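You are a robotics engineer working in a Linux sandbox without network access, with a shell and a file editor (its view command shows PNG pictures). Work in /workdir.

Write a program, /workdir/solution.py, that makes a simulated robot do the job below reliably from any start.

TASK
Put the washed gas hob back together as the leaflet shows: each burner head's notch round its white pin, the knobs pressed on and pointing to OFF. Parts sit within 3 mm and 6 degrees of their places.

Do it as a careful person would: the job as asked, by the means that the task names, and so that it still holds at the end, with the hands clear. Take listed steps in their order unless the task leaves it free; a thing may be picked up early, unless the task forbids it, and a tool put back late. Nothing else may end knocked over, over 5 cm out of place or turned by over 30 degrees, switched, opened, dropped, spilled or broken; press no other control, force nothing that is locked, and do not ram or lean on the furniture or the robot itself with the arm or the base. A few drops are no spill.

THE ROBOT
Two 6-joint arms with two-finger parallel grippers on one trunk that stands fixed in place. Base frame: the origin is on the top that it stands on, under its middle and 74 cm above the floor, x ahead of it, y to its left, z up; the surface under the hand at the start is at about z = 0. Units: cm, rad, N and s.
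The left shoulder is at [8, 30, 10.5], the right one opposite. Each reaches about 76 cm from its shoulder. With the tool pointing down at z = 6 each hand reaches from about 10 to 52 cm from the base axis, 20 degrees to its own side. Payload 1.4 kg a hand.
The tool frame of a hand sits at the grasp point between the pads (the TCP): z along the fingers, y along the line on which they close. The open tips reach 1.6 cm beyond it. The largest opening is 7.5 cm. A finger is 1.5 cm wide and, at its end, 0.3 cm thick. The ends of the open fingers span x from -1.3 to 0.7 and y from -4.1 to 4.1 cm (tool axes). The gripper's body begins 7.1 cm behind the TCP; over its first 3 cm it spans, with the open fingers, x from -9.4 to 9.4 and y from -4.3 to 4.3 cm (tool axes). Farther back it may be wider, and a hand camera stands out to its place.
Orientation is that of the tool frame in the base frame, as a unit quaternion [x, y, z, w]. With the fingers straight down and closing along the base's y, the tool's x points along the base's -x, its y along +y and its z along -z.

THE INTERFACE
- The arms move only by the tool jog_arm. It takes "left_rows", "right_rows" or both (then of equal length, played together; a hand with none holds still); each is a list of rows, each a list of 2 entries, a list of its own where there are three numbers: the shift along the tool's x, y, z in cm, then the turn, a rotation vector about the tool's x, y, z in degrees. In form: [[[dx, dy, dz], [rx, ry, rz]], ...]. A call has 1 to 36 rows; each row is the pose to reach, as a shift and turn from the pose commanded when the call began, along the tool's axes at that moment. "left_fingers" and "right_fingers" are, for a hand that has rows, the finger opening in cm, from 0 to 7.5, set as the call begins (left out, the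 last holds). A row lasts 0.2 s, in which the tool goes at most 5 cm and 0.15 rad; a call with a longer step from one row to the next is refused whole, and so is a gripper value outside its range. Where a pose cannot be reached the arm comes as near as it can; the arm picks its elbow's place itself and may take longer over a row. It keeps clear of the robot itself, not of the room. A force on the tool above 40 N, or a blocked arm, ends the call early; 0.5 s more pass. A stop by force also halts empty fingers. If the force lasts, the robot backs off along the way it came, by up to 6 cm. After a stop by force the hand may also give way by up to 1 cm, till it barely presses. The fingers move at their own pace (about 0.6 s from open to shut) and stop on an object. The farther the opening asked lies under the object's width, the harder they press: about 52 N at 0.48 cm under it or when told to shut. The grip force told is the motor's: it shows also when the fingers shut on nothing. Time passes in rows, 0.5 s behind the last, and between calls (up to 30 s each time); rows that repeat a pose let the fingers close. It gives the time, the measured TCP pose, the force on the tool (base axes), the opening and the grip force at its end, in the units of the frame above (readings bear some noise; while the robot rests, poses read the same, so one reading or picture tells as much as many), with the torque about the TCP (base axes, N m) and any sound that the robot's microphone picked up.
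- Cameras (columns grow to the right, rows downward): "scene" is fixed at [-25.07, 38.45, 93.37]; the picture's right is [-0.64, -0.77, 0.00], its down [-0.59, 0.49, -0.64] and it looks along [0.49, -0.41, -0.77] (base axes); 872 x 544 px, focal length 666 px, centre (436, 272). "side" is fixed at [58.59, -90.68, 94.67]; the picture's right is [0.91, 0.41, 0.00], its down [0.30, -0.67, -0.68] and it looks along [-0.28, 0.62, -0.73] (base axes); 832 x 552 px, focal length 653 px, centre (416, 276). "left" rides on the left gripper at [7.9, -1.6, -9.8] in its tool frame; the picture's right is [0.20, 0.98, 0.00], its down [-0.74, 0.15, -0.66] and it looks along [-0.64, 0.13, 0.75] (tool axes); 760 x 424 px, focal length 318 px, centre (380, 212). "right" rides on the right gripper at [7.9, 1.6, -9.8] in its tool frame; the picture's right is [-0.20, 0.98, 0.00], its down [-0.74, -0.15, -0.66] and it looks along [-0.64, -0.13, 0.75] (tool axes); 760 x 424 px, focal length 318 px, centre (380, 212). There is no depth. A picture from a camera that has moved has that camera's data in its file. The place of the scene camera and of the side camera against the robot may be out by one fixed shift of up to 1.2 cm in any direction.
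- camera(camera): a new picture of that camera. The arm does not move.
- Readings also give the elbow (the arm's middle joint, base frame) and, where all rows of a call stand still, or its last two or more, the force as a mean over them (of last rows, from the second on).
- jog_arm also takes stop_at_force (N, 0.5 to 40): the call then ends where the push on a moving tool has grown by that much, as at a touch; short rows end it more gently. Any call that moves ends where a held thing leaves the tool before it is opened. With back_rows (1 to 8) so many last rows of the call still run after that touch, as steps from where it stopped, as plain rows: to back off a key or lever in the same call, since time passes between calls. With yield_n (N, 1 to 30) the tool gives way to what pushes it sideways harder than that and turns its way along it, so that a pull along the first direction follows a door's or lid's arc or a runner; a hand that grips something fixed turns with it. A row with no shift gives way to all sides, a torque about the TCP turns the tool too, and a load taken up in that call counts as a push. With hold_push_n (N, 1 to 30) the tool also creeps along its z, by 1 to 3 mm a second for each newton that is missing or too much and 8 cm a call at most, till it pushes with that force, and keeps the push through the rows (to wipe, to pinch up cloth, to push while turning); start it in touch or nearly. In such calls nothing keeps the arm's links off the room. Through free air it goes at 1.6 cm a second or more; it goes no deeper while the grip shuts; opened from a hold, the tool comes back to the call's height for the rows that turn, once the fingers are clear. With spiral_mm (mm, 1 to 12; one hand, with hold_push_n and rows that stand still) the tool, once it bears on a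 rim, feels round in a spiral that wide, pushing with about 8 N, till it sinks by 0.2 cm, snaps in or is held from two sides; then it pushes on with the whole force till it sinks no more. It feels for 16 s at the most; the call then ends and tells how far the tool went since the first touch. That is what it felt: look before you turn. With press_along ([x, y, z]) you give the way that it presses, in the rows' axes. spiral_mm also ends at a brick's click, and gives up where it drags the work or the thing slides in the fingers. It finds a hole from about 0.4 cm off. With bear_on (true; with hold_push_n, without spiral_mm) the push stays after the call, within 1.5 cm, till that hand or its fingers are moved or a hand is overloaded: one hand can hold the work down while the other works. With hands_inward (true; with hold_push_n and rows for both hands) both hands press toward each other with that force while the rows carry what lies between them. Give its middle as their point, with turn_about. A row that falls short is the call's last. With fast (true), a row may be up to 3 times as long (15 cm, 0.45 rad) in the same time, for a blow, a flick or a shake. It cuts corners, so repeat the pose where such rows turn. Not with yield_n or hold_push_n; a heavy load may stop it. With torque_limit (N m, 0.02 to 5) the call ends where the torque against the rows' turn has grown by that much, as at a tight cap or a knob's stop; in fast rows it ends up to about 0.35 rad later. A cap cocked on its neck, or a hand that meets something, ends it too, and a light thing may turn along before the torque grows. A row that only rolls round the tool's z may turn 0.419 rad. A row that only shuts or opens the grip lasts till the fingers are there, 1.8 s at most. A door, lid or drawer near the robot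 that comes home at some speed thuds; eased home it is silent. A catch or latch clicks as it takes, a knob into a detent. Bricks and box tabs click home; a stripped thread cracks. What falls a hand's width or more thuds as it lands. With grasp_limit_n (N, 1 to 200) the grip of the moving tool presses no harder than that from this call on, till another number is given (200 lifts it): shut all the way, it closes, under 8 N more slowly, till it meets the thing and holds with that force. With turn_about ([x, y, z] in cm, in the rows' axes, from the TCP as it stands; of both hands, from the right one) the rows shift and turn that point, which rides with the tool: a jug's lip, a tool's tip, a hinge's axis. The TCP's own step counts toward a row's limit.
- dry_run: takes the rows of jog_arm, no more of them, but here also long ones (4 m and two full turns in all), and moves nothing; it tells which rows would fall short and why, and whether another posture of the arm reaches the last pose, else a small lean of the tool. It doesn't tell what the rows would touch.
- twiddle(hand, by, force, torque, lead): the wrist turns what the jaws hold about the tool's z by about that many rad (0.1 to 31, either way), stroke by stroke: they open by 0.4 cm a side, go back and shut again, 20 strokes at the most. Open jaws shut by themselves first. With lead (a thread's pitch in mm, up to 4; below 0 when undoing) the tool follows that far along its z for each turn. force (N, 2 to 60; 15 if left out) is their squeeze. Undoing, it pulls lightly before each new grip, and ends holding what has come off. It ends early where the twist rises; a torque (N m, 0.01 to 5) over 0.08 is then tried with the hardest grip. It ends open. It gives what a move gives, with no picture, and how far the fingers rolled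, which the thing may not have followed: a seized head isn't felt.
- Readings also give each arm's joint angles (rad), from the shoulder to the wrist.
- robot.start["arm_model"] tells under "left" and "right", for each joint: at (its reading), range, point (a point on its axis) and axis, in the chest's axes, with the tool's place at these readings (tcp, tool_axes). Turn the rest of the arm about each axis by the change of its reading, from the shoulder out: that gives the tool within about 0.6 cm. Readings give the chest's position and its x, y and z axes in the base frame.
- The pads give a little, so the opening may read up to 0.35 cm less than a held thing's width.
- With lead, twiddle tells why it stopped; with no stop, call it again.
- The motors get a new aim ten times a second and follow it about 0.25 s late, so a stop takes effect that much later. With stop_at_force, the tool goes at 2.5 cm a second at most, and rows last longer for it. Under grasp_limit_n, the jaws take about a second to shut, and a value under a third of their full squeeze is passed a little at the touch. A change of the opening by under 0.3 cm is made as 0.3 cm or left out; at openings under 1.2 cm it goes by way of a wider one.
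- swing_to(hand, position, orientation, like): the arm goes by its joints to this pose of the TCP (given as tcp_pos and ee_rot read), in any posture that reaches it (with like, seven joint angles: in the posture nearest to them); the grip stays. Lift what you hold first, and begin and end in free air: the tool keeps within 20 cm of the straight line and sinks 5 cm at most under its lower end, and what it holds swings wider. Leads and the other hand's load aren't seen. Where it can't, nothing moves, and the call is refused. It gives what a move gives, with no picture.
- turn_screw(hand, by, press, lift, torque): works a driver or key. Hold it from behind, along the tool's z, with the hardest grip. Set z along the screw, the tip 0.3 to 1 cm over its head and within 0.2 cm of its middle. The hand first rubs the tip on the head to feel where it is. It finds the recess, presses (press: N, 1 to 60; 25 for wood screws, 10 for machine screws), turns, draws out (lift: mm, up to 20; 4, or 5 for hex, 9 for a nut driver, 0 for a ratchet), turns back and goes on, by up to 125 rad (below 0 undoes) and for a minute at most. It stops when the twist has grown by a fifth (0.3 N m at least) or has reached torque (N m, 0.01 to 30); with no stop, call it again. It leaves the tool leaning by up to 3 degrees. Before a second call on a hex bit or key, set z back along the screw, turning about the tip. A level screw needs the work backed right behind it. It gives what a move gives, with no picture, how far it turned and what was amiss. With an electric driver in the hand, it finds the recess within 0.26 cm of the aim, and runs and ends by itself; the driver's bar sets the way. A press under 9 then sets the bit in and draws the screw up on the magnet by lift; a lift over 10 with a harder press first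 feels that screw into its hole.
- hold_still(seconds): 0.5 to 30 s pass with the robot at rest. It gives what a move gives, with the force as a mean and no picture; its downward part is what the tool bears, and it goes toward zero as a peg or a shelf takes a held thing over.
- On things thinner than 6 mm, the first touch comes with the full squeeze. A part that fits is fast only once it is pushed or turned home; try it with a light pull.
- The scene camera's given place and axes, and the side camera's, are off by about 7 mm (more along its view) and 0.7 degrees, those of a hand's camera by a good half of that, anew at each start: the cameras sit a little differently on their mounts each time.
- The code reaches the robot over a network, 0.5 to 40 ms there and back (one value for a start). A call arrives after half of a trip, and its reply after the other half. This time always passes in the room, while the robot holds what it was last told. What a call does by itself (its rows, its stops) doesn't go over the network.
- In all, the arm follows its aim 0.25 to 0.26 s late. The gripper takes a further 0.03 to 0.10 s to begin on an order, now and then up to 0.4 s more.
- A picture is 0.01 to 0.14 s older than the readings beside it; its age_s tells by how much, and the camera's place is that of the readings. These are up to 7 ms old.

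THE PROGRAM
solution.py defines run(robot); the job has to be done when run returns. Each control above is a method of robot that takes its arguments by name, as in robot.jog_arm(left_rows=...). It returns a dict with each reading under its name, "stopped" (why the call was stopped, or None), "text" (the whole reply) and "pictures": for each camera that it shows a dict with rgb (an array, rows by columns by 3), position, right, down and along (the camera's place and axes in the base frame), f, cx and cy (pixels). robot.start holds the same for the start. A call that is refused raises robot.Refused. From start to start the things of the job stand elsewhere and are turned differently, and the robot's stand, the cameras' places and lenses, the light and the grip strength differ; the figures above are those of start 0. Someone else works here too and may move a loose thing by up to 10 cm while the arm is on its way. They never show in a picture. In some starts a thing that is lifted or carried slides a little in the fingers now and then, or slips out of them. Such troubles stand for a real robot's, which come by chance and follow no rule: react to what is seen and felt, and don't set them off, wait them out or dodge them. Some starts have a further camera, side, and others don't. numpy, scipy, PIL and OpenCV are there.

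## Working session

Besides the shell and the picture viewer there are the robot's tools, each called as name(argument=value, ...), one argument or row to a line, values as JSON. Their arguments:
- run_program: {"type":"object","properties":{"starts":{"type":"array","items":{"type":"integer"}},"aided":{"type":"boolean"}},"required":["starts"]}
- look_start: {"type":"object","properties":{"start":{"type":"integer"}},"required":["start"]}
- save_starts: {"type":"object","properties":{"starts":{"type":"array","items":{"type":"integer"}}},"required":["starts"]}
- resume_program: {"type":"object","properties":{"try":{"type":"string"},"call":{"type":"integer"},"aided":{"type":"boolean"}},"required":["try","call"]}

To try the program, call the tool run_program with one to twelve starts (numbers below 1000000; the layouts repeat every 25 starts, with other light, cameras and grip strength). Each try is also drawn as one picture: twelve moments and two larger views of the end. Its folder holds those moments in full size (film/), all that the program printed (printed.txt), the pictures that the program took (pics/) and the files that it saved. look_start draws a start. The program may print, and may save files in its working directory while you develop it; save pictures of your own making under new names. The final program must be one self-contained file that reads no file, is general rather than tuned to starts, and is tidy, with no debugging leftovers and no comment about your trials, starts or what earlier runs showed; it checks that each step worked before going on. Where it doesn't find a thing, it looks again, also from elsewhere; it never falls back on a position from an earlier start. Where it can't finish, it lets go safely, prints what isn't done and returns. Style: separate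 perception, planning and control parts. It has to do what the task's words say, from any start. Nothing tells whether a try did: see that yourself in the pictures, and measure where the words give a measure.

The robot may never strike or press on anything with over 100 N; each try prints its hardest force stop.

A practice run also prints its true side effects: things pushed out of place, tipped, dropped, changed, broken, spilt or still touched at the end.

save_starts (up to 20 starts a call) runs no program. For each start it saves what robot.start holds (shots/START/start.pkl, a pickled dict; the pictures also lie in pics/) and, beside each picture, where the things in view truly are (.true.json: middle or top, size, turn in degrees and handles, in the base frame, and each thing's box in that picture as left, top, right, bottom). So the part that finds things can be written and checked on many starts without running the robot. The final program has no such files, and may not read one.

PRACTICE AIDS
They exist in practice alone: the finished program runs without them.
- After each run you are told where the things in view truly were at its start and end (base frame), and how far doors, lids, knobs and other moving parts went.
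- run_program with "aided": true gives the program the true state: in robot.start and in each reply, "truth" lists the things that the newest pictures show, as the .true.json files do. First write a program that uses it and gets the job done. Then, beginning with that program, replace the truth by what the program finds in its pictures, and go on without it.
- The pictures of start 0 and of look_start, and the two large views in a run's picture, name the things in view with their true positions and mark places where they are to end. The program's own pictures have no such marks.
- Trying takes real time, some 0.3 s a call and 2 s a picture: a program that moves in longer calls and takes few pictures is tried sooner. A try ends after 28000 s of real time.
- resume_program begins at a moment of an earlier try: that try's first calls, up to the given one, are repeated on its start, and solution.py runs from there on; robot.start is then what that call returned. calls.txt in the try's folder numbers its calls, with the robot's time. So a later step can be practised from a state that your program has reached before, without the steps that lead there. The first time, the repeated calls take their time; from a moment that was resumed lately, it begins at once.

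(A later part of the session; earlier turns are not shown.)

View /tmp/a.png

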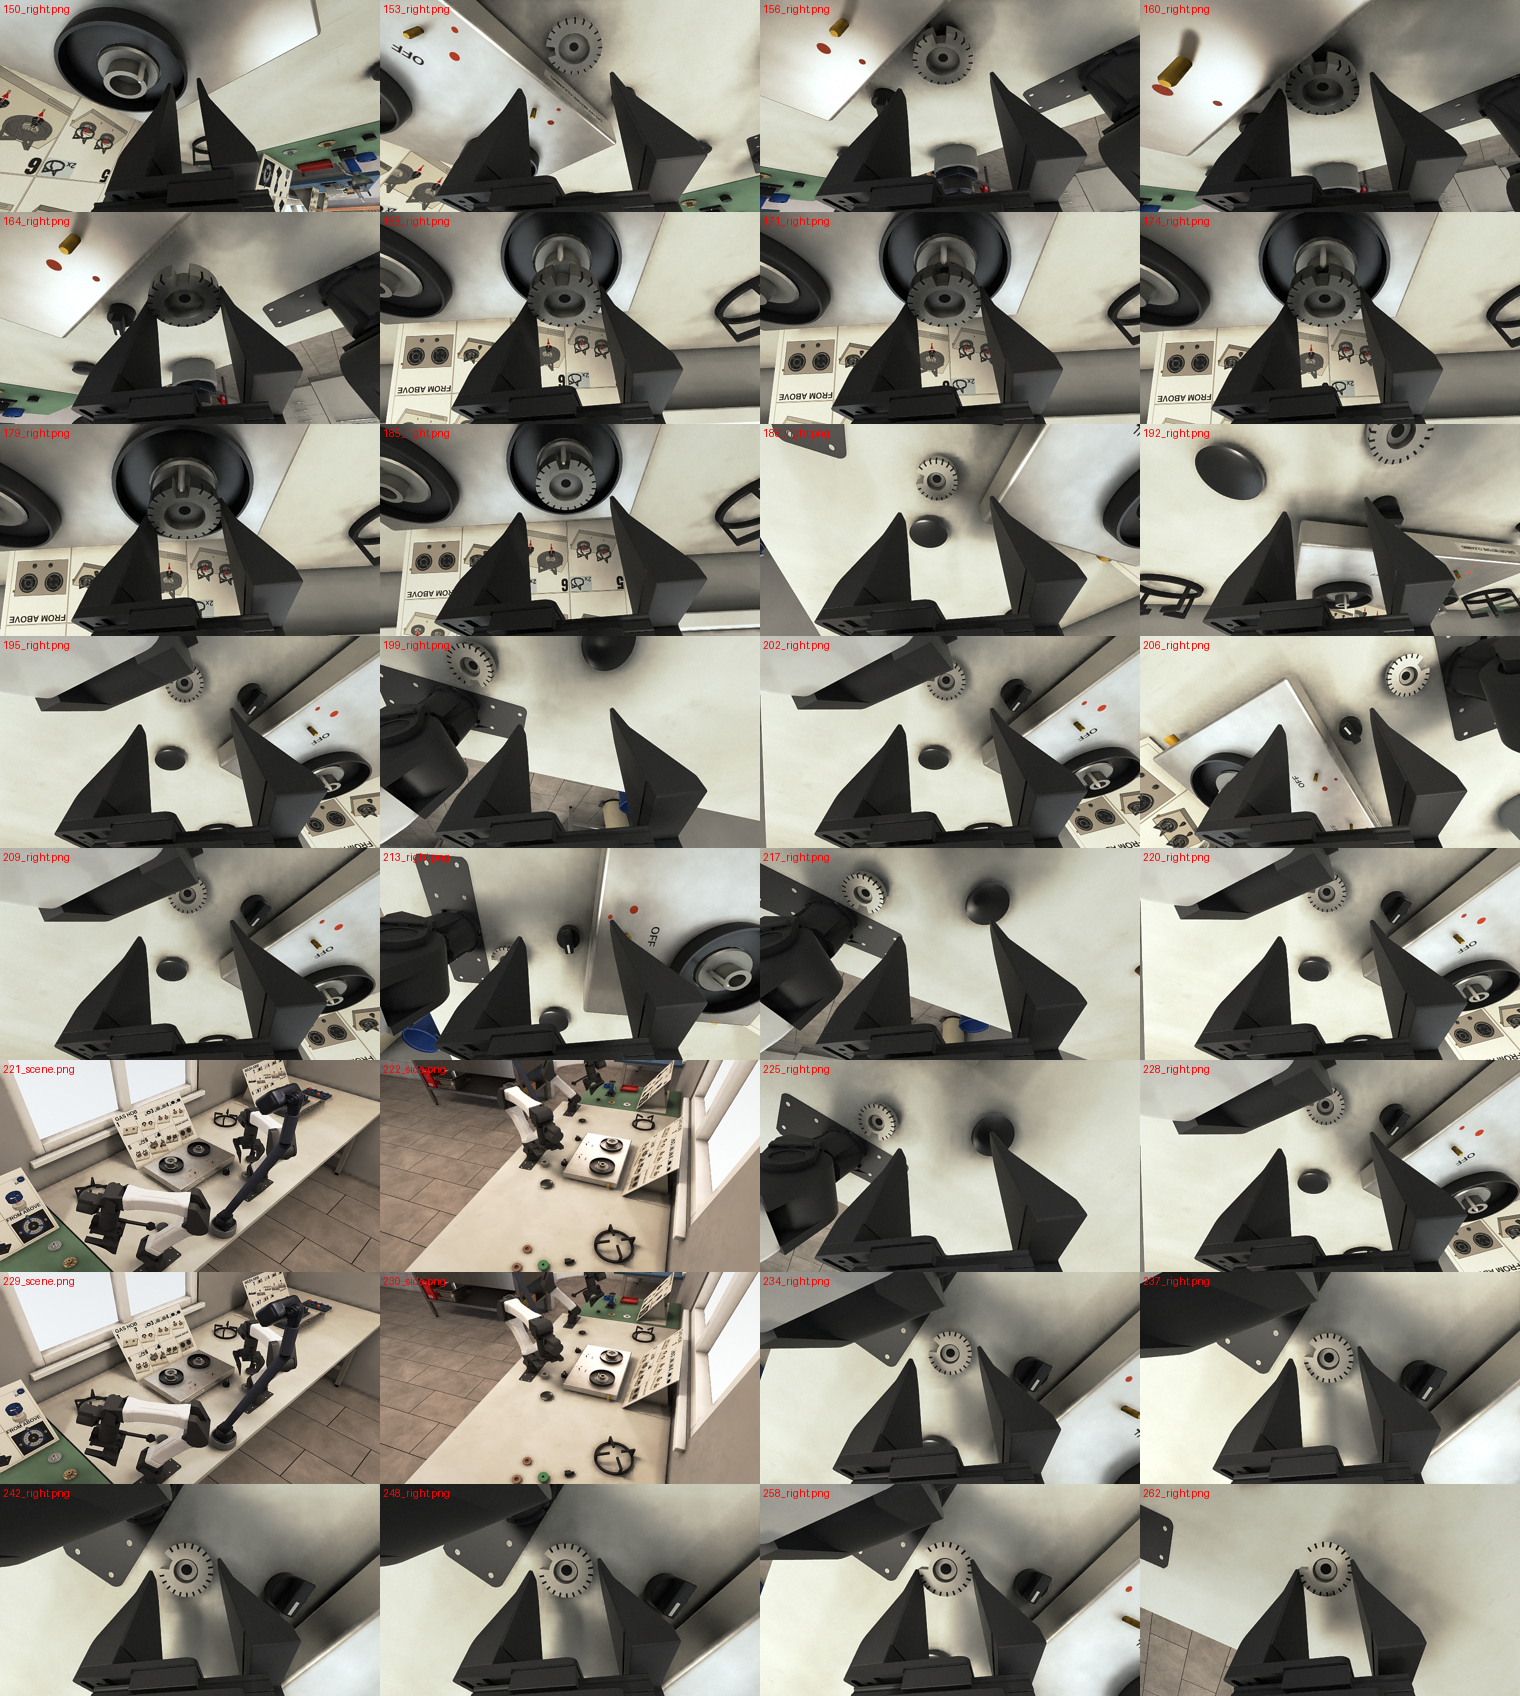

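```bash
cd /workdir/dev; sed -n 140,494p p7_plan.py
```

```text
        q, stretch = self.arm.solve(poses(at, tool_axes(rad(azimuth + aside), rad(lean))))
        q = q[(stretch > 3) & (self.arm.room(q) > 0.12)]
        clear, height, own = self.clearances(q)
        return q[(clear > 3.5) & (height > TALLEST + 3) & (own > 2)]


def prospect(cameras, points):
    """How well each of these hand camera poses shows each point, from 0 to 1, fingers allowed for."""
    sight = points - cameras[:, None, :3, 3]
    right, down, along = np.moveaxis(sight @ cameras[:, :3, :3], -1, 0)
    framed = (np.abs(right) < along) & (down > -0.58 * along) & (down < 0.55 * along)
    framed &= (down < 0.03 * along) | (np.abs(right) > 0.6 * along)
    return framed * np.clip((-sight[..., 2] / norm(sight) - 0.35) / 0.3, 0, 1) * np.minimum(1, 30 / norm(sight))


class Hold:
    """A way to hold a part: the tool's pose in the part's frame, and what speaks against it.

    The fingers shut across `heading` on the upright line through `at`, and reach down to the height `tip`.
    If they come `askew` to that, the part swings into line as they shut.
    """

    def __init__(self, at, heading, lean, tip, width, opening, cost, seats=True, askew=0.0):
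        axes = tool_axes(heading + askew, rad(lean))
        self.heading, self.swing, self.away = heading, flat(*at, 0, askew) @ flat(-at[0], -at[1]), UP
        corners = np.array([(x, 0, FINGER_TIP) for x in FINGER_LEVELS[0][1:3]]) @ axes.T
        contact = axes @ (0.07 + 0.35 * np.clip(lean / 20, -1, 1), 0, FINGER_TIP)
        self.tool = pose((at[0] - contact[0], at[1] - contact[1], tip - corners[:, 2].min()), axes)
        self.width, self.opening, self.cost = width, opening, cost + ((lean - 5) / 28) ** 2
        self.seating_cost = (max(0, lean - 25) / 10) ** 2 if seats else np.inf


def holds(kind):
    """All ways to hold a kind of part. The dearer ones open less, or take it higher, for where there is little room."""
    leans, family, R = range(-30, 41, 5), kind.family, kind.radius
    if family == "ring":
        return [Hold((0, side * (R - 0.12)), 0, lean, 0.55, 0.24, 2.2, 0) for side in (1, -1) for lean in leans]
    if family == "cap":
        return [Hold((0, 0), 0, lean, 0.62, 2 * R, min(7.5, 2 * R + gap), cost)
                for gap, cost in ((2, 0), (0.9, 1.5)) for lean in leans]
    if family == "head":
        return [Hold((0, 0), rad(180 + aside + back), lean, tip, 2 * R, min(7.5, 2 * R + gap),
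                     cost + (aside / 70) ** 2 + back / 180)
                for gap, tip, cost in ((2, 1.35, 0), (0.9, 1.75, 2)) for aside in range(-56, 57, 8) for back in (0, 180)
                for lean in leans]
    if family == "knob":
        ways = ((0, 1.7, 3.1, 0), (0, 2.0, 2.1, 1.5), (0.7, 2.0, 2.1, 3), (-0.7, 2.0, 2.1, 3))
        return ([Hold((along, 0), heading, lean, tip, 1.1, opening, cost)
                 for along, tip, opening, cost in ways for heading in (0, np.pi) for lean in leans]
                + [Hold((0, 0), rad(heading), lean, 0.4, 3.45, 5.2, 3, False)
                   for heading in range(0, 360, 15) for lean in leans])
    return [Hold((out, 0), rad(back), lean, 4.9, 0.73, 2.8, (out - 3.2) / 2 + abs(askew) / 4 + (back == 0) / 4,
                 not askew, rad(askew))
            for out in (3.2, 5.2) for back in (0, 180) for askew in (0, -12, 12, -24, 24) for lean in range(-25, 61, 5)]


def symmetries(kind):
    """The turns about its axis that leave a part as it is."""
    return poses(np.zeros(3), turns(2, np.arange(0, 2 * np.pi - 1e-6, kind.period or rad(10))))


HOLDS = {kind: holds(kind) for kind in KINDS}


def rate_holds(arm, obstacles, kind, T, rise, chosen=None):
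    """For each hold of a part at T: the least cost of it there and `rise` above, and the part's pose that gives it."""
    options, frames = HOLDS[kind], T @ symmetries(kind)
    chosen = np.ones(len(options), bool) if chosen is None else chosen
    costs = np.full((len(options), len(frames)), np.inf)
    for opening in {hold.opening for hold in options}:
        rows = np.flatnonzero(chosen & [hold.opening == opening for hold in options])
        if len(rows):
            planner = Planner(arm, obstacles, opening)
            tools = frames @ np.array([options[i].tool for i in rows])[:, None]
            above = poses(tools[..., :3, 3] + rise * T[:3, 2], tools[..., :3, :3])
            costs[rows] = planner.rate(tools) + planner.rate(above)
    return costs.min(1), frames[costs.argmin(1)]


class Seat:
    """A part's place on the hob. `under` is the seat of a part that it may drag round as it goes on."""

    # For each family: the heights it is carried to and lined up at, that of the rim it has to pass, the one under
    # which it is in, and the degrees it is canted by on the way in (below 0 if it goes round the rim, not into it).
    ENTRIES = {"ring": (4.4, 1.1, 0.44, 0.25, -3), "head": (2.8, 1.7, 1.17, 0.3, 6), "cap": (2.4, 1.15, 0.66, 0.42, 6),
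               "support": (6.3, 2.4, 1.73, 0.5, -2.5), "knob": (2.8, 1.5, 1.0, 0.45, 0)}

    def __init__(self, name, kind, at, z=0.0, yaw=0.0, under=None):
        self.name, self.kind, self.pose, self.under = name, kind, flat(*at, z, rad(yaw)), under
        self.high, self.low, self.rim, self.entered, self.cant = self.ENTRIES[kind.family]

    def fits(self, off, slack=0.15):
        """Whether a part that is off its place by this pose sits right.

        All but a support are centred by their seat. That one has to be within 1.5 mm of the middle, and the slack.
        """
        return (norm(off[:2, 3]) < (0.15 + slack if self.kind is SUPPORT else 0.3) and -0.35 < off[2, 3] < 0.22
                and tilt_of(off) < rad(2.4 if self.kind.radius > 5 else 4.5) and abs(yaw_of(off)) < rad(4))

    def settled(self, off):
        """Where in its seat a part most likely lies that is seen to be off it by this pose."""
        return flat(*off[:2, 3] * (0.8 if self.kind is SUPPORT else 0.3), 0, yaw_of(off))

    def way_in(self, heading):
        """Poses, from the seat, that work a part in though it is a few millimetres off.

        It comes down canted and to one side, so that its lower edge dips past the rim. It is drawn across till
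        that edge meets the wall, which centres it, and is then righted.
        """
        along = turn((0, 0, heading))[:, 0]
        stages = ((-0.3, self.low, 1), (-0.3, self.rim - 0.1, 1), (0.55, self.rim - 0.3, 1),
                  (0.3, 0.1, 0.3), (0, -0.15, 0))
        return np.array([pose(aside * along + z * UP, turn(np.cross(UP, along) * rad(self.cant) * share))
                         for aside, z, share in stages])


HEAD_SEATS = {size: Seat(f"the {size} burner head", HEADS[size], at, CUP_TOP - HEAD_BOTTOM, 180)
              for size, at in BURNERS.items()}
STEPS = [[Seat(f"the {size} burner's spill ring", RING, at) for size, at in BURNERS.items()],
         *([seat] for seat in HEAD_SEATS.values()),
         *([Seat(f"the {size} burner cap", CAPS[size], at, CAP_SEAT, under=HEAD_SEATS[size])]
           for size, at in BURNERS.items()),
         [Seat(f"the {size} burner's pan support", SUPPORT, at, yaw=45) for size, at in BURNERS.items()],
         [Seat(f"the {side} knob", KNOB, at, 0.27) for side, at in zip(("left", "right"), SPINDLES)]]
PICK_RISE = 4.0


def parked(hand):
    """The posture in which an arm waits, drawn in and turned outwards."""
    return np.array([rad(40) * np.sign(hand.nominal.base[1]), -0.7, 0.62, 1.35, 0, 0])


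def obstacles(scene, hand, without=None):
    """What a hand has to keep clear of while the other arm waits."""
    waiting = next(scene.arm(other).body(parked(other), pad=1.5) for other in scene.hands.values() if other is not hand)
    return scene.things(without) + scene.surroundings() + [(waiting, np.eye(4)), (MAST, np.eye(4))]


def planner_for(scene, hand, opening=None, without=None):
    load = (hand.load, hand.held) if hand.load else None
    return Planner(scene.arm(hand), obstacles(scene, hand, without), hand.opening if opening is None else opening, load)


def outlooks(scene, hand):
    """Postures from which a hand overlooks the table, and its camera's poses there."""
    arm = scene.arm(hand)
    postures = Planner(arm, obstacles(scene, hand) + [(BACKDROP, scene.hob.pose)]).lookouts()
    return postures, arm.tool(postures) @ hand.mount


def exposure(scene, camera, part):
    """The share of a part's rim that nothing known hides from a camera."""
    a = np.linspace(0, 2 * np.pi, 12, endpoint=False)
    rays = apply(part.pose, np.c_[np.cos(a), np.sin(a), 0 * a] * part.kind.radius + 0.3 * UP) - camera[:3, 3]
    return np.all([shape.entry(T, camera[:3, 3], rays) > 1 for shape, T in scene.things(part, False)], axis=0).mean()


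def close_looks(scene, part, busy):
    """Hands and postures to look at a part from close by, the best first. `busy` is the hand last in use."""
    grid = itertools.product(rad(range(0, 360, 20)), rad(range(-20, 51, 10)), (0, 3.5, 7, 11, 15), (9, 11.5, 15))
    heading, lean, short, z = np.array(list(grid)).T
    middle, options = part.pose[:3, 3], []
    rim = middle + turns(2, rad(range(0, 360, 60)))[:, 0] * (part.kind.radius + 1)
    tools = poses(middle + np.c_[-short * np.cos(heading), -short * np.sin(heading), z], tool_axes(heading, lean))
    for hand in scene.hands.values():
        planner, cameras = planner_for(scene, hand, 7.5), tools @ hand.mount
        postures, worth = planner.arm.solve(tools)[0], prospect(cameras, np.r_[rim, [middle] * 3]).mean(1)
        costs = planner.rate(tools, least=1.5) + (hand is not busy) + 0.15 * norm(postures - hand.q)
        costs += np.where(worth > 0.3, 6 * (1 - worth) + 0.3 * norm(cameras[:, :3, 3] - middle), np.inf)
        options += [(costs[i] + 6 * (1 - exposure(scene, cameras[i], part)), hand, postures[i])
                    for i in np.argsort(costs)[:25] if np.isfinite(costs[i])]
    return [option[1:] for option in sorted(options, key=lambda option: option[0])]


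class Grasp:
    """A plan to take a part that lies at `origin` with a hold, and to bring it to `goal`."""

    def __init__(self, hand, hold, origin, goal, cost):
        self.hand, self.hold, self.origin, self.goal, self.cost = hand, hold, origin, goal, cost


def failure_costs(hand, tools, failed):
    """For each column of tool poses, a cost for being like those that have failed before."""
    unlike = [np.square((tools - T)[..., :3, :] * (2, 2, 2, 0.3)).sum((2, 3)) for other, T in failed if other is hand]
    return 3 * sum((np.exp(-each).sum(0) for each in unlike), np.zeros(tools.shape[1]))


class Ratings:
    """What all holds of a part cost for a hand, with the part at one place."""

    def __init__(self, scene, hand, part, T, rise, chosen=None):
        self.hand, self.holds = hand, HOLDS[part.kind]
        self.costs, self.frames = rate_holds(scene.arm(hand), obstacles(scene, hand, part), part.kind, T, rise, chosen)
        self.able = np.isfinite(self.costs)

    @classmethod
    def at_seat(cls, scene, hand, part, seat, chosen=None):
        """The same with the part in a seat, allowing for how well each hold suits the seating."""
        ratings = cls(scene, hand, part, scene.hob.pose @ seat.pose, seat.high, chosen)
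        ratings.costs += [hold.seating_cost for hold in ratings.holds]
        ratings.able = np.isfinite(ratings.costs)
        if seat.kind is KNOB:  # to press it on, the arm is sent well beyond its posture
            arm = scene.arm(hand)
            q = arm.solve(ratings.frames @ np.array([hold.tool for hold in ratings.holds]))[0]
            leeway = arm.leeway(q + arm.effort(q, (0, 0, 3), -25), 1.1, np.zeros((0, 4)))
            ratings.costs += 9 * np.exp(-np.maximum(leeway, 0))
        return ratings

    def least(self):
        return self.costs.min()

    def best(self, count):
        """Marks the cheapest holds."""
        costs = self.costs + [hold.cost for hold in self.holds]
        return self.able & (costs <= np.sort(costs)[:count][-1])

    def towards(self, there, failed=()):
        """The best grasp from here to there."""
        costs = self.costs + there.costs + [hold.cost for hold in self.holds]
        tools = np.array([self.frames, there.frames]) @ np.array([hold.tool for hold in self.holds])
        costs += failure_costs(self.hand, tools, failed)
        i = costs.argmin()
        return Grasp(self.hand, self.holds[i], self.frames[i], there.frames[i], costs[i])


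def remoteness(scene, parts, seats):
    """A cost for how far the hand that is nearest to one of these parts has to reach to one of these seats."""
    bases = [min((hand.nominal.base for hand in scene.hands.values()), key=lambda base: norm(base - part.pose[:3, 3]))
             for part in parts]
    reaches = [norm((scene.hob.pose @ seat.pose)[:3, 3] - base) for base in bases for seat in seats]
    return max(0, min(reaches, default=0) - 42) / 5


def plan_direct(scene, part, seats, busy, failed):
    """The best grasp that brings a part straight to one of the seats, and that seat. Its twin is thought of, too."""
    twins = [other for other in scene.parts(part.kind) if other is not part][:1]
    left_over = {seat: remoteness(scene, twins, [other for other in seats if other is not seat]) for seat in seats}
    options = []
    for hand in scene.hands.values():
        here = Ratings(scene, hand, part, part.pose, PICK_RISE)
        for seat in seats:
            options.append((here.towards(Ratings.at_seat(scene, hand, part, seat, here.able), failed), seat))
    return min(options, key=lambda option: option[0].cost + 0.4 * (option[0].hand is not busy) + left_over[option[1]])


def plan_twist(scene, seat, busy, failed):
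    """The best grasp of a part that is to stay in its seat."""
    ratings = [Ratings.at_seat(scene, hand, Thing(Estimate(), seat.kind), seat) for hand in scene.hands.values()]
    grasps = [each.towards(each, failed) for each in ratings]
    return min(grasps, key=lambda grasp: grasp.cost + (grasp.hand is not busy))


def free_spots(scene, kind, hands, near, without=None, margin=2.5):
    """Bare spots on the table that these hands reach at ease, the best first."""
    spots = np.array(list(itertools.product(np.arange(14, 50, 3.0), np.arange(-60, 61, 3.0), [0.5])))
    spots = spots[scene.on_table(spots)]
    room = np.min([shape.distance(T, spots) for shape, T in obstacles(scene, hands[0], without)], axis=0) - kind.radius
    strain = np.mean([np.square((norm(spots - hand.nominal.base) - 31) / 7) for hand in hands], axis=0)
    x, y, _ = apply(inv(scene.hob.pose), spots).T
    room = np.min([room, x - TABLE_FRONT - kind.radius, TABLE_SIDE - np.abs(y) - kind.radius], axis=0)
    rank = np.where(room > margin, strain + 6 / np.maximum(room, 1) + norm(spots - near) / 30, np.inf)
    while np.isfinite(rank.min()):
        spot, bare = spots[rank.argmin()], scene.is_bare(spots[rank.argmin()], kind.radius + 1.5)
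        rank[norm(spots - spot) < (7 if bare else 1)] = np.inf
        if bare:
            yield spot


def plan_relays(scene, part, seats, failed):
    """Grasps that bring a part to a spot on the table from which it can go to a seat, with the cost of both legs."""
    kind, hands = part.kind, list(scene.hands.values())
    first = min((Ratings(scene, hand, part, part.pose, PICK_RISE) for hand in hands), key=Ratings.least)
    lasts = [min((Ratings.at_seat(scene, hand, part, seat) for seat in seats), key=Ratings.least) for hand in hands]
    for last in sorted(lasts, key=lambda each: each.least() + (each.hand is not first.hand)):
        spots = free_spots(scene, kind, [first.hand, last.hand], part.pose[:3, 3], part)
        for spot in itertools.islice(spots, 8 if first.able.any() and last.able.any() else 0):
            options = []
            for yaw in np.arange(0, kind.period or 1e-3, rad(30)):
                T = flat(*spot[:2], 0, yaw)
                there = first.towards(Ratings(scene, first.hand, part, T, PICK_RISE, first.best(60)), failed)
                onward = Ratings(scene, last.hand, part, T, PICK_RISE, last.best(60)).towards(last)
                options.append((there, there.cost + onward.cost))
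            grasp, cost = min(options, key=lambda option: option[1])
            if np.isfinite(cost):
                yield grasp, cost


def toppled_holds(part, every=True):
    """Ways to hold a toppled part round its waist, with the fingers shutting along a level line.

    The best shut across the way that it is tilted. The others, askew to that or less open, are for cramped places.
    """
    kind, T = part.kind, part.pose
    waist, facing = apply(T, kind.waist), np.arctan2(T[1, 2], T[0, 2])
    outline = apply(T, kind.shape.samples[:, :3]) - waist
    for heading in facing + rad(range(0, 360, 20 if tilt_of(T) > rad(165) else 15 if every else 180)):
        line = turn((0, 0, heading))[:, 1]
        ends, askew = np.quantile(outline @ line, (0, 1)), abs(T[:3, 2] @ line)
        width, tip = ends[1] - ends[0] - 0.05, max(0.17, waist[2] - 0.9 - 1.5 * askew * abs(T[2, 2]))
        for gap, lean in itertools.product((2, 0.9) if every else (2,), range(-45, 46, 5)):
            hold = Hold((waist + ends.mean() * line)[:2], heading, lean, tip, width, min(7.5, round(width + gap, 1)), 0)
            hold.tool, hold.away = inv(T) @ hold.tool, T[2, :3]
            hold.cost = (lean / 28) ** 2 + 2 * (gap < 1) + 15 * askew * np.sqrt(1.01 - askew ** 2)
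            yield hold


def rate_takes(arm, obstacles, options, frames):
    """What it costs to take a part that lies at each of these poses, or to leave it there, with each of these holds."""
    tools, costs = frames[:, None] @ np.array([hold.tool for hold in options]), np.empty((len(frames), len(options)))
    for opening in {hold.opening for hold in options}:
        planner, columns = Planner(arm, obstacles, opening), np.array([hold.opening == opening for hold in options])
        costs[:, columns] = planner.rate(tools[:, columns]) + planner.rate(raised(tools[:, columns], PICK_RISE))
    return costs


def turnings(kind, hold):
    """The poses over the table to which a held part can be turned by leaning the hand, each with its cost."""
    spheres = hand_spheres(hold.opening)
    for lean in range(-70, 71, 5):
        T = kind.lying(tool_axes(hold.heading, rad(lean)) @ hold.tool[:3, :3].T)
        fall = max(0.15, 0.5 - (carried(T @ hold.tool, spheres)[:, 2] - spheres[:, 3]).min())
        tilt = np.degrees(tilt_of(T))
        yield hold.cost + tilt / 6 + 8 * (tilt > 80) + 1.5 * fall + (lean / 40) ** 2, shifted(T, fall * UP)


def plan_righting(scene, part, hand, failed):
    """The best grasp that turns a toppled part as far upright as the hand can, and lets it go low over a bare spot.

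    Where it may well fall back, it is left to face so that the next try gets farther.
    """
    kind, options, best = part.kind, list(toppled_holds(part)), Grasp(hand, None, None, None, np.inf)
    rate = functools.partial(rate_takes, scene.arm(hand), obstacles(scene, hand, part))
    takes = rate(options, part.pose[None])[0]
    takes += failure_costs(hand, part.pose @ np.array([[hold.tool for hold in options]]), failed)
    spots = list(itertools.islice(free_spots(scene, kind, [hand], part.pose[:3, 3], part, 4), 3))
    if not spots or np.isinf(takes.min()):
        return best
    frames = np.array([flat(*spot[:2], 0, rad(yaw)) for spot in spots for yaw in range(0, 360, 15)])
    proper = list(toppled_holds(part, every=False))
    again = rate(proper, frames @ kind.lying(part.pose[:3, :3]))
    again += [min(cost for cost, _ in turnings(kind, hold)) for hold in proper]
    choices = [(take + cost, hold, T) for take, hold in zip(takes, options) if np.isfinite(take)
               for cost, T in turnings(kind, hold)]
    for cost, hold, T in sorted(choices, key=lambda choice: choice[0])[:150]:
        if cost < best.cost:
            total = cost + rate([hold], frames @ T)[:, 0] + (again.min(1) if tilt_of(T) > rad(45) else 0)
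            if total.min() < best.cost:
                best = Grasp(hand, hold, part.pose, frames[total.argmin()] @ T, total.min())
    return best


def like(period, T, planned):
    """The pose T of a part, turned about its axis by whole periods (by anything if 0) to be nearest the planned one."""
    extra = yaw_of(inv(planned) @ T)
    return T @ flat(0, 0, 0, (wrap(extra, period) if period else 0) - extra)
```

```bash
cd /workdir/dev; sed -n 1,162p p4_kin.py
```

```text
# ======================================================================================
# The arms' kinematics
# ======================================================================================

DOWN = np.diag([-1.0, 1.0, -1.0])


def turns(axis, angles):
    """Rotation matrices about a coordinate axis, one for each angle."""
    angles = np.asarray(angles, float)
    i, j = (axis + 1) % 3, (axis + 2) % 3
    R = np.zeros(angles.shape + (3, 3))
    R[..., axis, axis] = 1
    R[..., i, i] = R[..., j, j] = np.cos(angles)
    R[..., j, i] = np.sin(angles)
    R[..., i, j] = -R[..., j, i]
    return R


def poses(positions, rotations):
    T = np.zeros(np.broadcast_shapes(positions.shape[:-1], rotations.shape[:-2]) + (4, 4))
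    T[..., :3, :3], T[..., :3, 3], T[..., 3, 3] = rotations, positions, 1
    return T


def raised(T, height):
    return poses(T[..., :3, 3] + height * UP, T[..., :3, :3])


def tool_axes(heading, lean):
    """The fingers point down and lean towards `heading`; the camera is on the other side."""
    return turns(2, heading) @ turns(1, -np.asarray(lean)) @ DOWN


def carried(T, spheres):
    """Where spheres (x, y, z, radius) in the tool's frame are, for each tool pose."""
    return T[..., None, :3, 3] + spheres[:, :3] @ np.swapaxes(T[..., :3, :3], -1, -2)


def link_spheres(links):
    """Places and radii of spheres at the middle and the end of each link."""
    return (np.stack([a + s * (b - a) for a, b, _ in links for s in (0.5, 1)], -2),
            np.repeat([radius for *_, radius in links], 2))


class Arm:
    """Joints, in this order: azimuth, shoulder, elbow, wrist pitch, wrist yaw, roll. All methods take arrays."""

    SHOULDER, UPPER, FORE, WRIST, HAND = (2.0, 0, 10.5), (0, 0, 26.4), (24.5, 0, 6.0), (7.4, 0, 0), (4.4, 0, 16.63)
    TOOL = np.array([[0.0, 0, 1], [0, 1, 0], [-1, 0, 0]])
    HAND_RODS = [((-2, 0, -12), (9, 0, -12.5), 3.6), ((-4, -4, -8.5), (-4, 4, -8.5), 4.5),
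                 ((-2.5, 4, -5), (0, 3.9, 0), 2.2), ((-2.5, -4, -5), (0, -3.9, 0), 2.2)]
    STIFFNESS = np.array([8000, 8000, 8000, 1000, 1000, 1000])  # N cm per rad
    USUAL_ERRORS = np.r_[rad([0, 0.9, 0.3, 0, 0, 0]), 0.4, 0, -0.2, rad([0, -1.0])]
    ERROR_SPREADS = np.r_[rad([0.6, 0.7, 0.8, 3, 2.5, 2.5]), 1.0, 0.8, 0.4, rad([0.4, 0.7])]
    READINGS = [0, 1, 3, 4, 5, 6]
    ZERO = np.array([0, 0, np.pi / 2, 0, np.pi / 2, 0])

    # The robot doesn't let these spheres on the right hand into these rods. The left arm is the mirror image.
    FINGER_GUARDS = np.array([(0.1, 0, 1, 1.3), (-1.5, -0.9, -2.3, 3), (-7.3, 0.7, -6.8, 3.1), (-0.2, 1.3, -5.3, 2)])
    SIDE_GUARDS = np.array([(-4.7, 5.9, -10.4, 0.2), (-8.9, 3.4, -5.5, 0.9), (-7.3, 1.5, -9.6, 3.2)])
    PALM_GUARDS = np.array([(10.5, 0, -10.3, -0.2), (8.5, 1.8, -11.3, 2.1), (-5, 1, -12, 5)])
    TURRET_RODS = [Rod((1.4, -2, 10.5), (3.2, 0.2, 9.4), 3.3), Rod((2.6, 0.3, 10.7), (1, 0.3, 12.5), 3.6)]
    UPPER_ROD = Rod((0.7, -0.8, 3.2), (-4.1, 0.3, 23), 3.6)
    FOOT_ROD, COLUMN_ROD = Rod((0, -7.2, 3.6), (0, 7.2, 3.6), 4), Rod((0, 0, 0), (0, 0, 9.6), 5.7)
    MAST_RODS = [Rod((1.5, 0, 1.9), (-1.1, 0, 7.4), 3.9), Rod((1.4, 0, 4.6), (-8.1, 0, 33.4), 1.6)]

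    def __init__(self, start, side):
        model = start["arm_model"][side]
        self.base = np.r_[np.add(model["point"][0], start["chest position"])[:2].round(1), 0]
        self.offsets, self.stand, self.ideal = np.zeros(6), np.eye(3), self
        mirror = np.sign(model["axis"][0][2])
        self.signs = np.array([mirror, 1, 1, 1, -mirror, mirror])
        ends = (np.array(model["range"])[self.READINGS].T - self.ZERO) * self.signs
        self.low, self.high = ends.min(0), ends.max(0)

    def erring(self, errors):
        """The arm as it truly is, given the errors of its six joints, of its place and of how upright it stands."""
        arm = copy.copy(self)
        arm.offsets, arm.base, arm.stand = errors[:6], self.base + errors[6:9], turn((*errors[9:], 0))
        return arm

    def joints(self, reading):
        return (np.array(reading)[self.READINGS] - self.ZERO) * self.signs

    def reading(self, q):
        return np.insert(q * self.signs + self.ZERO, 2, 0.0)

    def chain(self, q):
        """The tool's pose, the joints' places from shoulder to wrist, and the axes of the wrist's link."""
        q = np.asarray(q, float) + self.offsets
        R = self.stand @ turns(2, q[..., 0])
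        places = [self.base + R @ self.SHOULDER]
        for i, link in ((1, self.UPPER), (2, self.FORE), (3, self.WRIST)):
            R = R @ turns(1, q[..., i])
            places.append(places[-1] + R @ link)
        axes = R @ turns(2, q[..., 4]) @ turns(0, q[..., 5]) @ self.TOOL
        return poses(places[-1] + axes @ self.HAND, axes), places, R

    def tool(self, q):
        return self.chain(q)[0]

    def effort(self, q, point, lift):
        """How far beyond q the joints must be sent for a point in the tool's frame to bear an upright force."""
        heights = (self.tool(q[..., None, :] + 1e-4 * np.eye(7, 6)) @ (*point, 1))[..., 2]
        return np.asarray(lift)[..., None] * (heights[..., :6] - heights[..., 6:]) / 1e-4 / self.STIFFNESS

    def bend(self, out, up):
        """Shoulder and elbow that put the forearm's end so far from the shoulder, and the stretch then left."""
        upper, fore, span = self.UPPER[2], np.hypot(self.FORE[0], self.FORE[2]), np.hypot(out, up)
        bend = np.arccos(np.clip((span ** 2 - upper ** 2 - fore ** 2) / (2 * upper * fore), -1, 1))
        shoulder = np.arctan2(out, up) - np.arctan2(fore * np.sin(bend), upper + fore * np.cos(bend))
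        return shoulder, bend - np.arctan2(self.FORE[0], self.FORE[2]), upper + fore - span

    def solve(self, T):
        """The joints for tool poses, and by how many cm the arm could still stretch (below 0: out of reach)."""
        wrist = (T[..., :3, 3] - T[..., :3, :3] @ self.HAND - self.base) @ self.stand
        azimuth = np.arctan2(wrist[..., 1], wrist[..., 0])
        local = turns(2, -azimuth) @ self.stand.T @ T[..., :3, :3] @ self.TOOL.T
        pitch = wrap(np.arctan2(-local[..., 2, 0], local[..., 0, 0]) - np.pi / 2) + np.pi / 2
        yaw = np.arcsin(np.clip(local[..., 1, 0], -1, 1))
        roll = np.arctan2(-local[..., 1, 2], local[..., 1, 1])
        shoulder, elbow, stretch = self.bend(norm(wrist[..., :2]) - self.WRIST[0] * np.cos(pitch) - self.SHOULDER[0],
                                             wrist[..., 2] + self.WRIST[0] * np.sin(pitch) - self.SHOULDER[2])
        return np.stack([azimuth, shoulder, elbow, pitch - shoulder - elbow, yaw, roll], -1) - self.offsets, stretch

    def room(self, q):
        """How far the joints are from the nearest end of a range."""
        return np.minimum(q - self.low, self.high - q).min(-1)

    def links(self, q):
        """The arm down to the gripper's body, as rods: (one end, other end, radius)."""
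        T, (shoulder, elbow, fore, wrist), axes = self.chain(q)
        bend = elbow + turns(2, q[..., 0]) @ turns(1, q[..., 1] + q[..., 2]) @ (3.0, 0, 5.0)
        palm = T[..., :3, 3] + T[..., :3, :3] @ (-4.4, 0, -11.5)
        return [(shoulder, elbow, 3.9), (elbow, bend, 5.0), (bend, fore, 3.9), (fore, wrist, 4.6),
                (wrist, wrist + axes @ (0, 0, 5.5), 3.9), (wrist, palm, 4.8)]

    def leeway(self, q, opening, load):
        """How far the hand and its load, given as spheres, stay from where the robot is in its own way."""
        arm, mirror = self.ideal, (1, -np.sign(self.base[1]), 1)
        paired = np.r_[self.FINGER_GUARDS + (0, opening / 2, 0, 0), self.SIDE_GUARDS]
        spheres = np.r_[paired, paired * (1, -1, 1, 1), self.PALM_GUARDS * (*mirror, 1), load - (0, 0, 0, 1)]
        T, (shoulder, *_), _ = arm.chain(q)
        hand, turret = carried(T, spheres), turns(2, q[..., 0])
        near = [rod.distance((hand - arm.base) @ turret * mirror) for rod in self.TURRET_RODS]
        near.append(self.UPPER_ROD.distance((hand - shoulder[..., None, :]) @ turret @ turns(1, q[..., 1]) * mirror))
        links, radii = link_spheres(arm.links(q)[2:])
        points, other = np.concatenate([hand, links], -2), arm.base * (1, -1, 1)
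        fixed = [rod.distance(points) for rod in self.MAST_RODS] + [self.COLUMN_ROD.distance(points - other)]
        fixed += [self.FOOT_ROD.distance(points - base) for base in (arm.base, other)]
        return np.minimum((np.min(near, axis=0) - spheres[:, 3]).min(-1),
                          (np.min(fixed, axis=0) - np.r_[spheres[:, 3], radii + 0.5]).min(-1))

    def body(self, q, whole=True, pad=0.0):
        """The arm as it hides things and stands in the way; if not whole, then only up to the elbow."""
        rods = [(self.base + 3 * UP, self.base + 9 * UP, 4.8)] + self.links(q)
        rods += [(*apply(self.tool(q), ends), radius) for *ends, radius in self.HAND_RODS]
        plate = Block.box((-3.9, 3.9), (-10.2, 10.2), (0, 0.6), pose(self.base))
        return Shape([plate] + [Rod(a, b, radius + pad) for a, b, radius in (rods if whole else rods[:2])])
```

```bash
cd /workdir/dev; cat s64.py; grep -n -A6 "def defer" p*_*.py; grep -n "close_looks\|exposure" p*_*.py *.py | grep -v "^s[0-9]\|^e[0-9]" | sort -u | head
```

```text
from rv import *
import re,collections
Scene.is_bare=lambda *a:True
LF=pickle.load(open('leaf2.pkl','rb')); runs={}
for d in sorted(glob.glob('/workdir/runs/02[3-69]_*')):
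    if os.path.exists(d+'/log.pkl') and open(d+'/trace.txt').read().count('CONFIRMED')>=10: runs[int(d.split('start')[1])%25]=os.path.basename(d)
half=int(sys.argv[1]); rng=np.random.default_rng(half); total=0; bad=[]
for n,name in sorted(runs.items())[half::2]:
    seen=set()
    for l in open(f'/workdir/runs/{name}/trace.txt'):
        m=re.match(r'\[\d+ c\d+ p(\d+).*?\] pick',l)
        if not m: continue
        p=int(m[1]); j,v=restore(name,p); sc=j.scene; kind=j.open_seats[0].kind; sc.leaflet=Shape([Block(LF[n])])
        key=len(j.open_seats)
        if key in seen or not sc.parts(kind): continue
        seen.add(key); part=sc.parts(kind)[0]; things=obstacles(sc,j.hands[0],part)+[(sc.arm(j.hands[0]).body(parked(j.hands[0])),np.eye(4))]
        T0=flat(*part.pose[:2,3],0,yaw_of(part.pose)); seats=[s for s in j.open_seats if s.kind is kind]
        for a in rng.uniform(0,7)+np.arange(5)*2*np.pi/5:
            U=shifted(T0,rng.uniform(5,10)*np.array([np.cos(a),np.sin(a),0]))@flat(0,0,0,rng.normal(0,.2)); pts=apply(U,kind.shape.samples[:,:3])
            if min(sh.distance(P,pts).min() for sh,P in things)<0.7 or apply(inv(sc.hob.pose),U[:3,3])[0]<TABLE_FRONT+kind.radius: continue
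            part.guess(U,0.1); total+=1
            cost=plan_direct(sc,part,seats,j.busy,[])[0].cost
            if cost>7: cost=min(cost,next((c+3 for g,c in plan_relays(sc,part,seats,[])),np.inf))
            if np.isinf(cost):
                bad.append((name,p,kind.name,0,U))
                print(n,kind.name,T0[:2,3],'->',U[:2,3],'base %.1f'%min(norm((U[:3,3]-h.nominal.base)[:2]) for h in j.hands),'hob %.1f'%HOB.shape.distance(sc.hob.pose,pts).min(),'leaf %.1f'%sc.leaflet.distance(sc.hob.pose,pts).min(),'part %.1f'%min([o.shape.distance(o.pose,pts).min() for o in sc.loose if o is not part]+[99]),'take %.1f'%min(Ratings(sc,h,part,U,4).least() for h in j.hands),flush=True)
print(total,len(bad)); pickle.dump(bad,open(f'/tmp/bad{half}.pkl','wb'))
p5_map.py:68:    def defer(self):
p5_map.py-69-        """Lets other finds of its kind go first. Before its next turn, the table and the part are looked at afresh."""
p5_map.py-70-        self.merit, self.examined = 0.5, False
p5_map.py-71-
p5_map.py-72-    def lies_flat(self, T):
p5_map.py-73-        return abs(T[2, 3]) < 0.7 and tilt_of(T) < rad(8 if self.kind.radius < 5 else 3)
p5_map.py-74-
p7_plan.py:290:def exposure(scene, camera, part):
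p7_plan.py:297:def close_looks(scene, part, busy):
p7_plan.py:309:        options += [(costs[i] + 6 * (1 - exposure(scene, cameras[i], part)), hand, postures[i])
p9_job.py:185:        for hand, posture in () if part.examined else close_looks(scene, part, self.busy)[:30:5]:
p9_job.py:384:            posture = next((posture for each, posture in close_looks(scene, part, hand) if each is hand), None)
```

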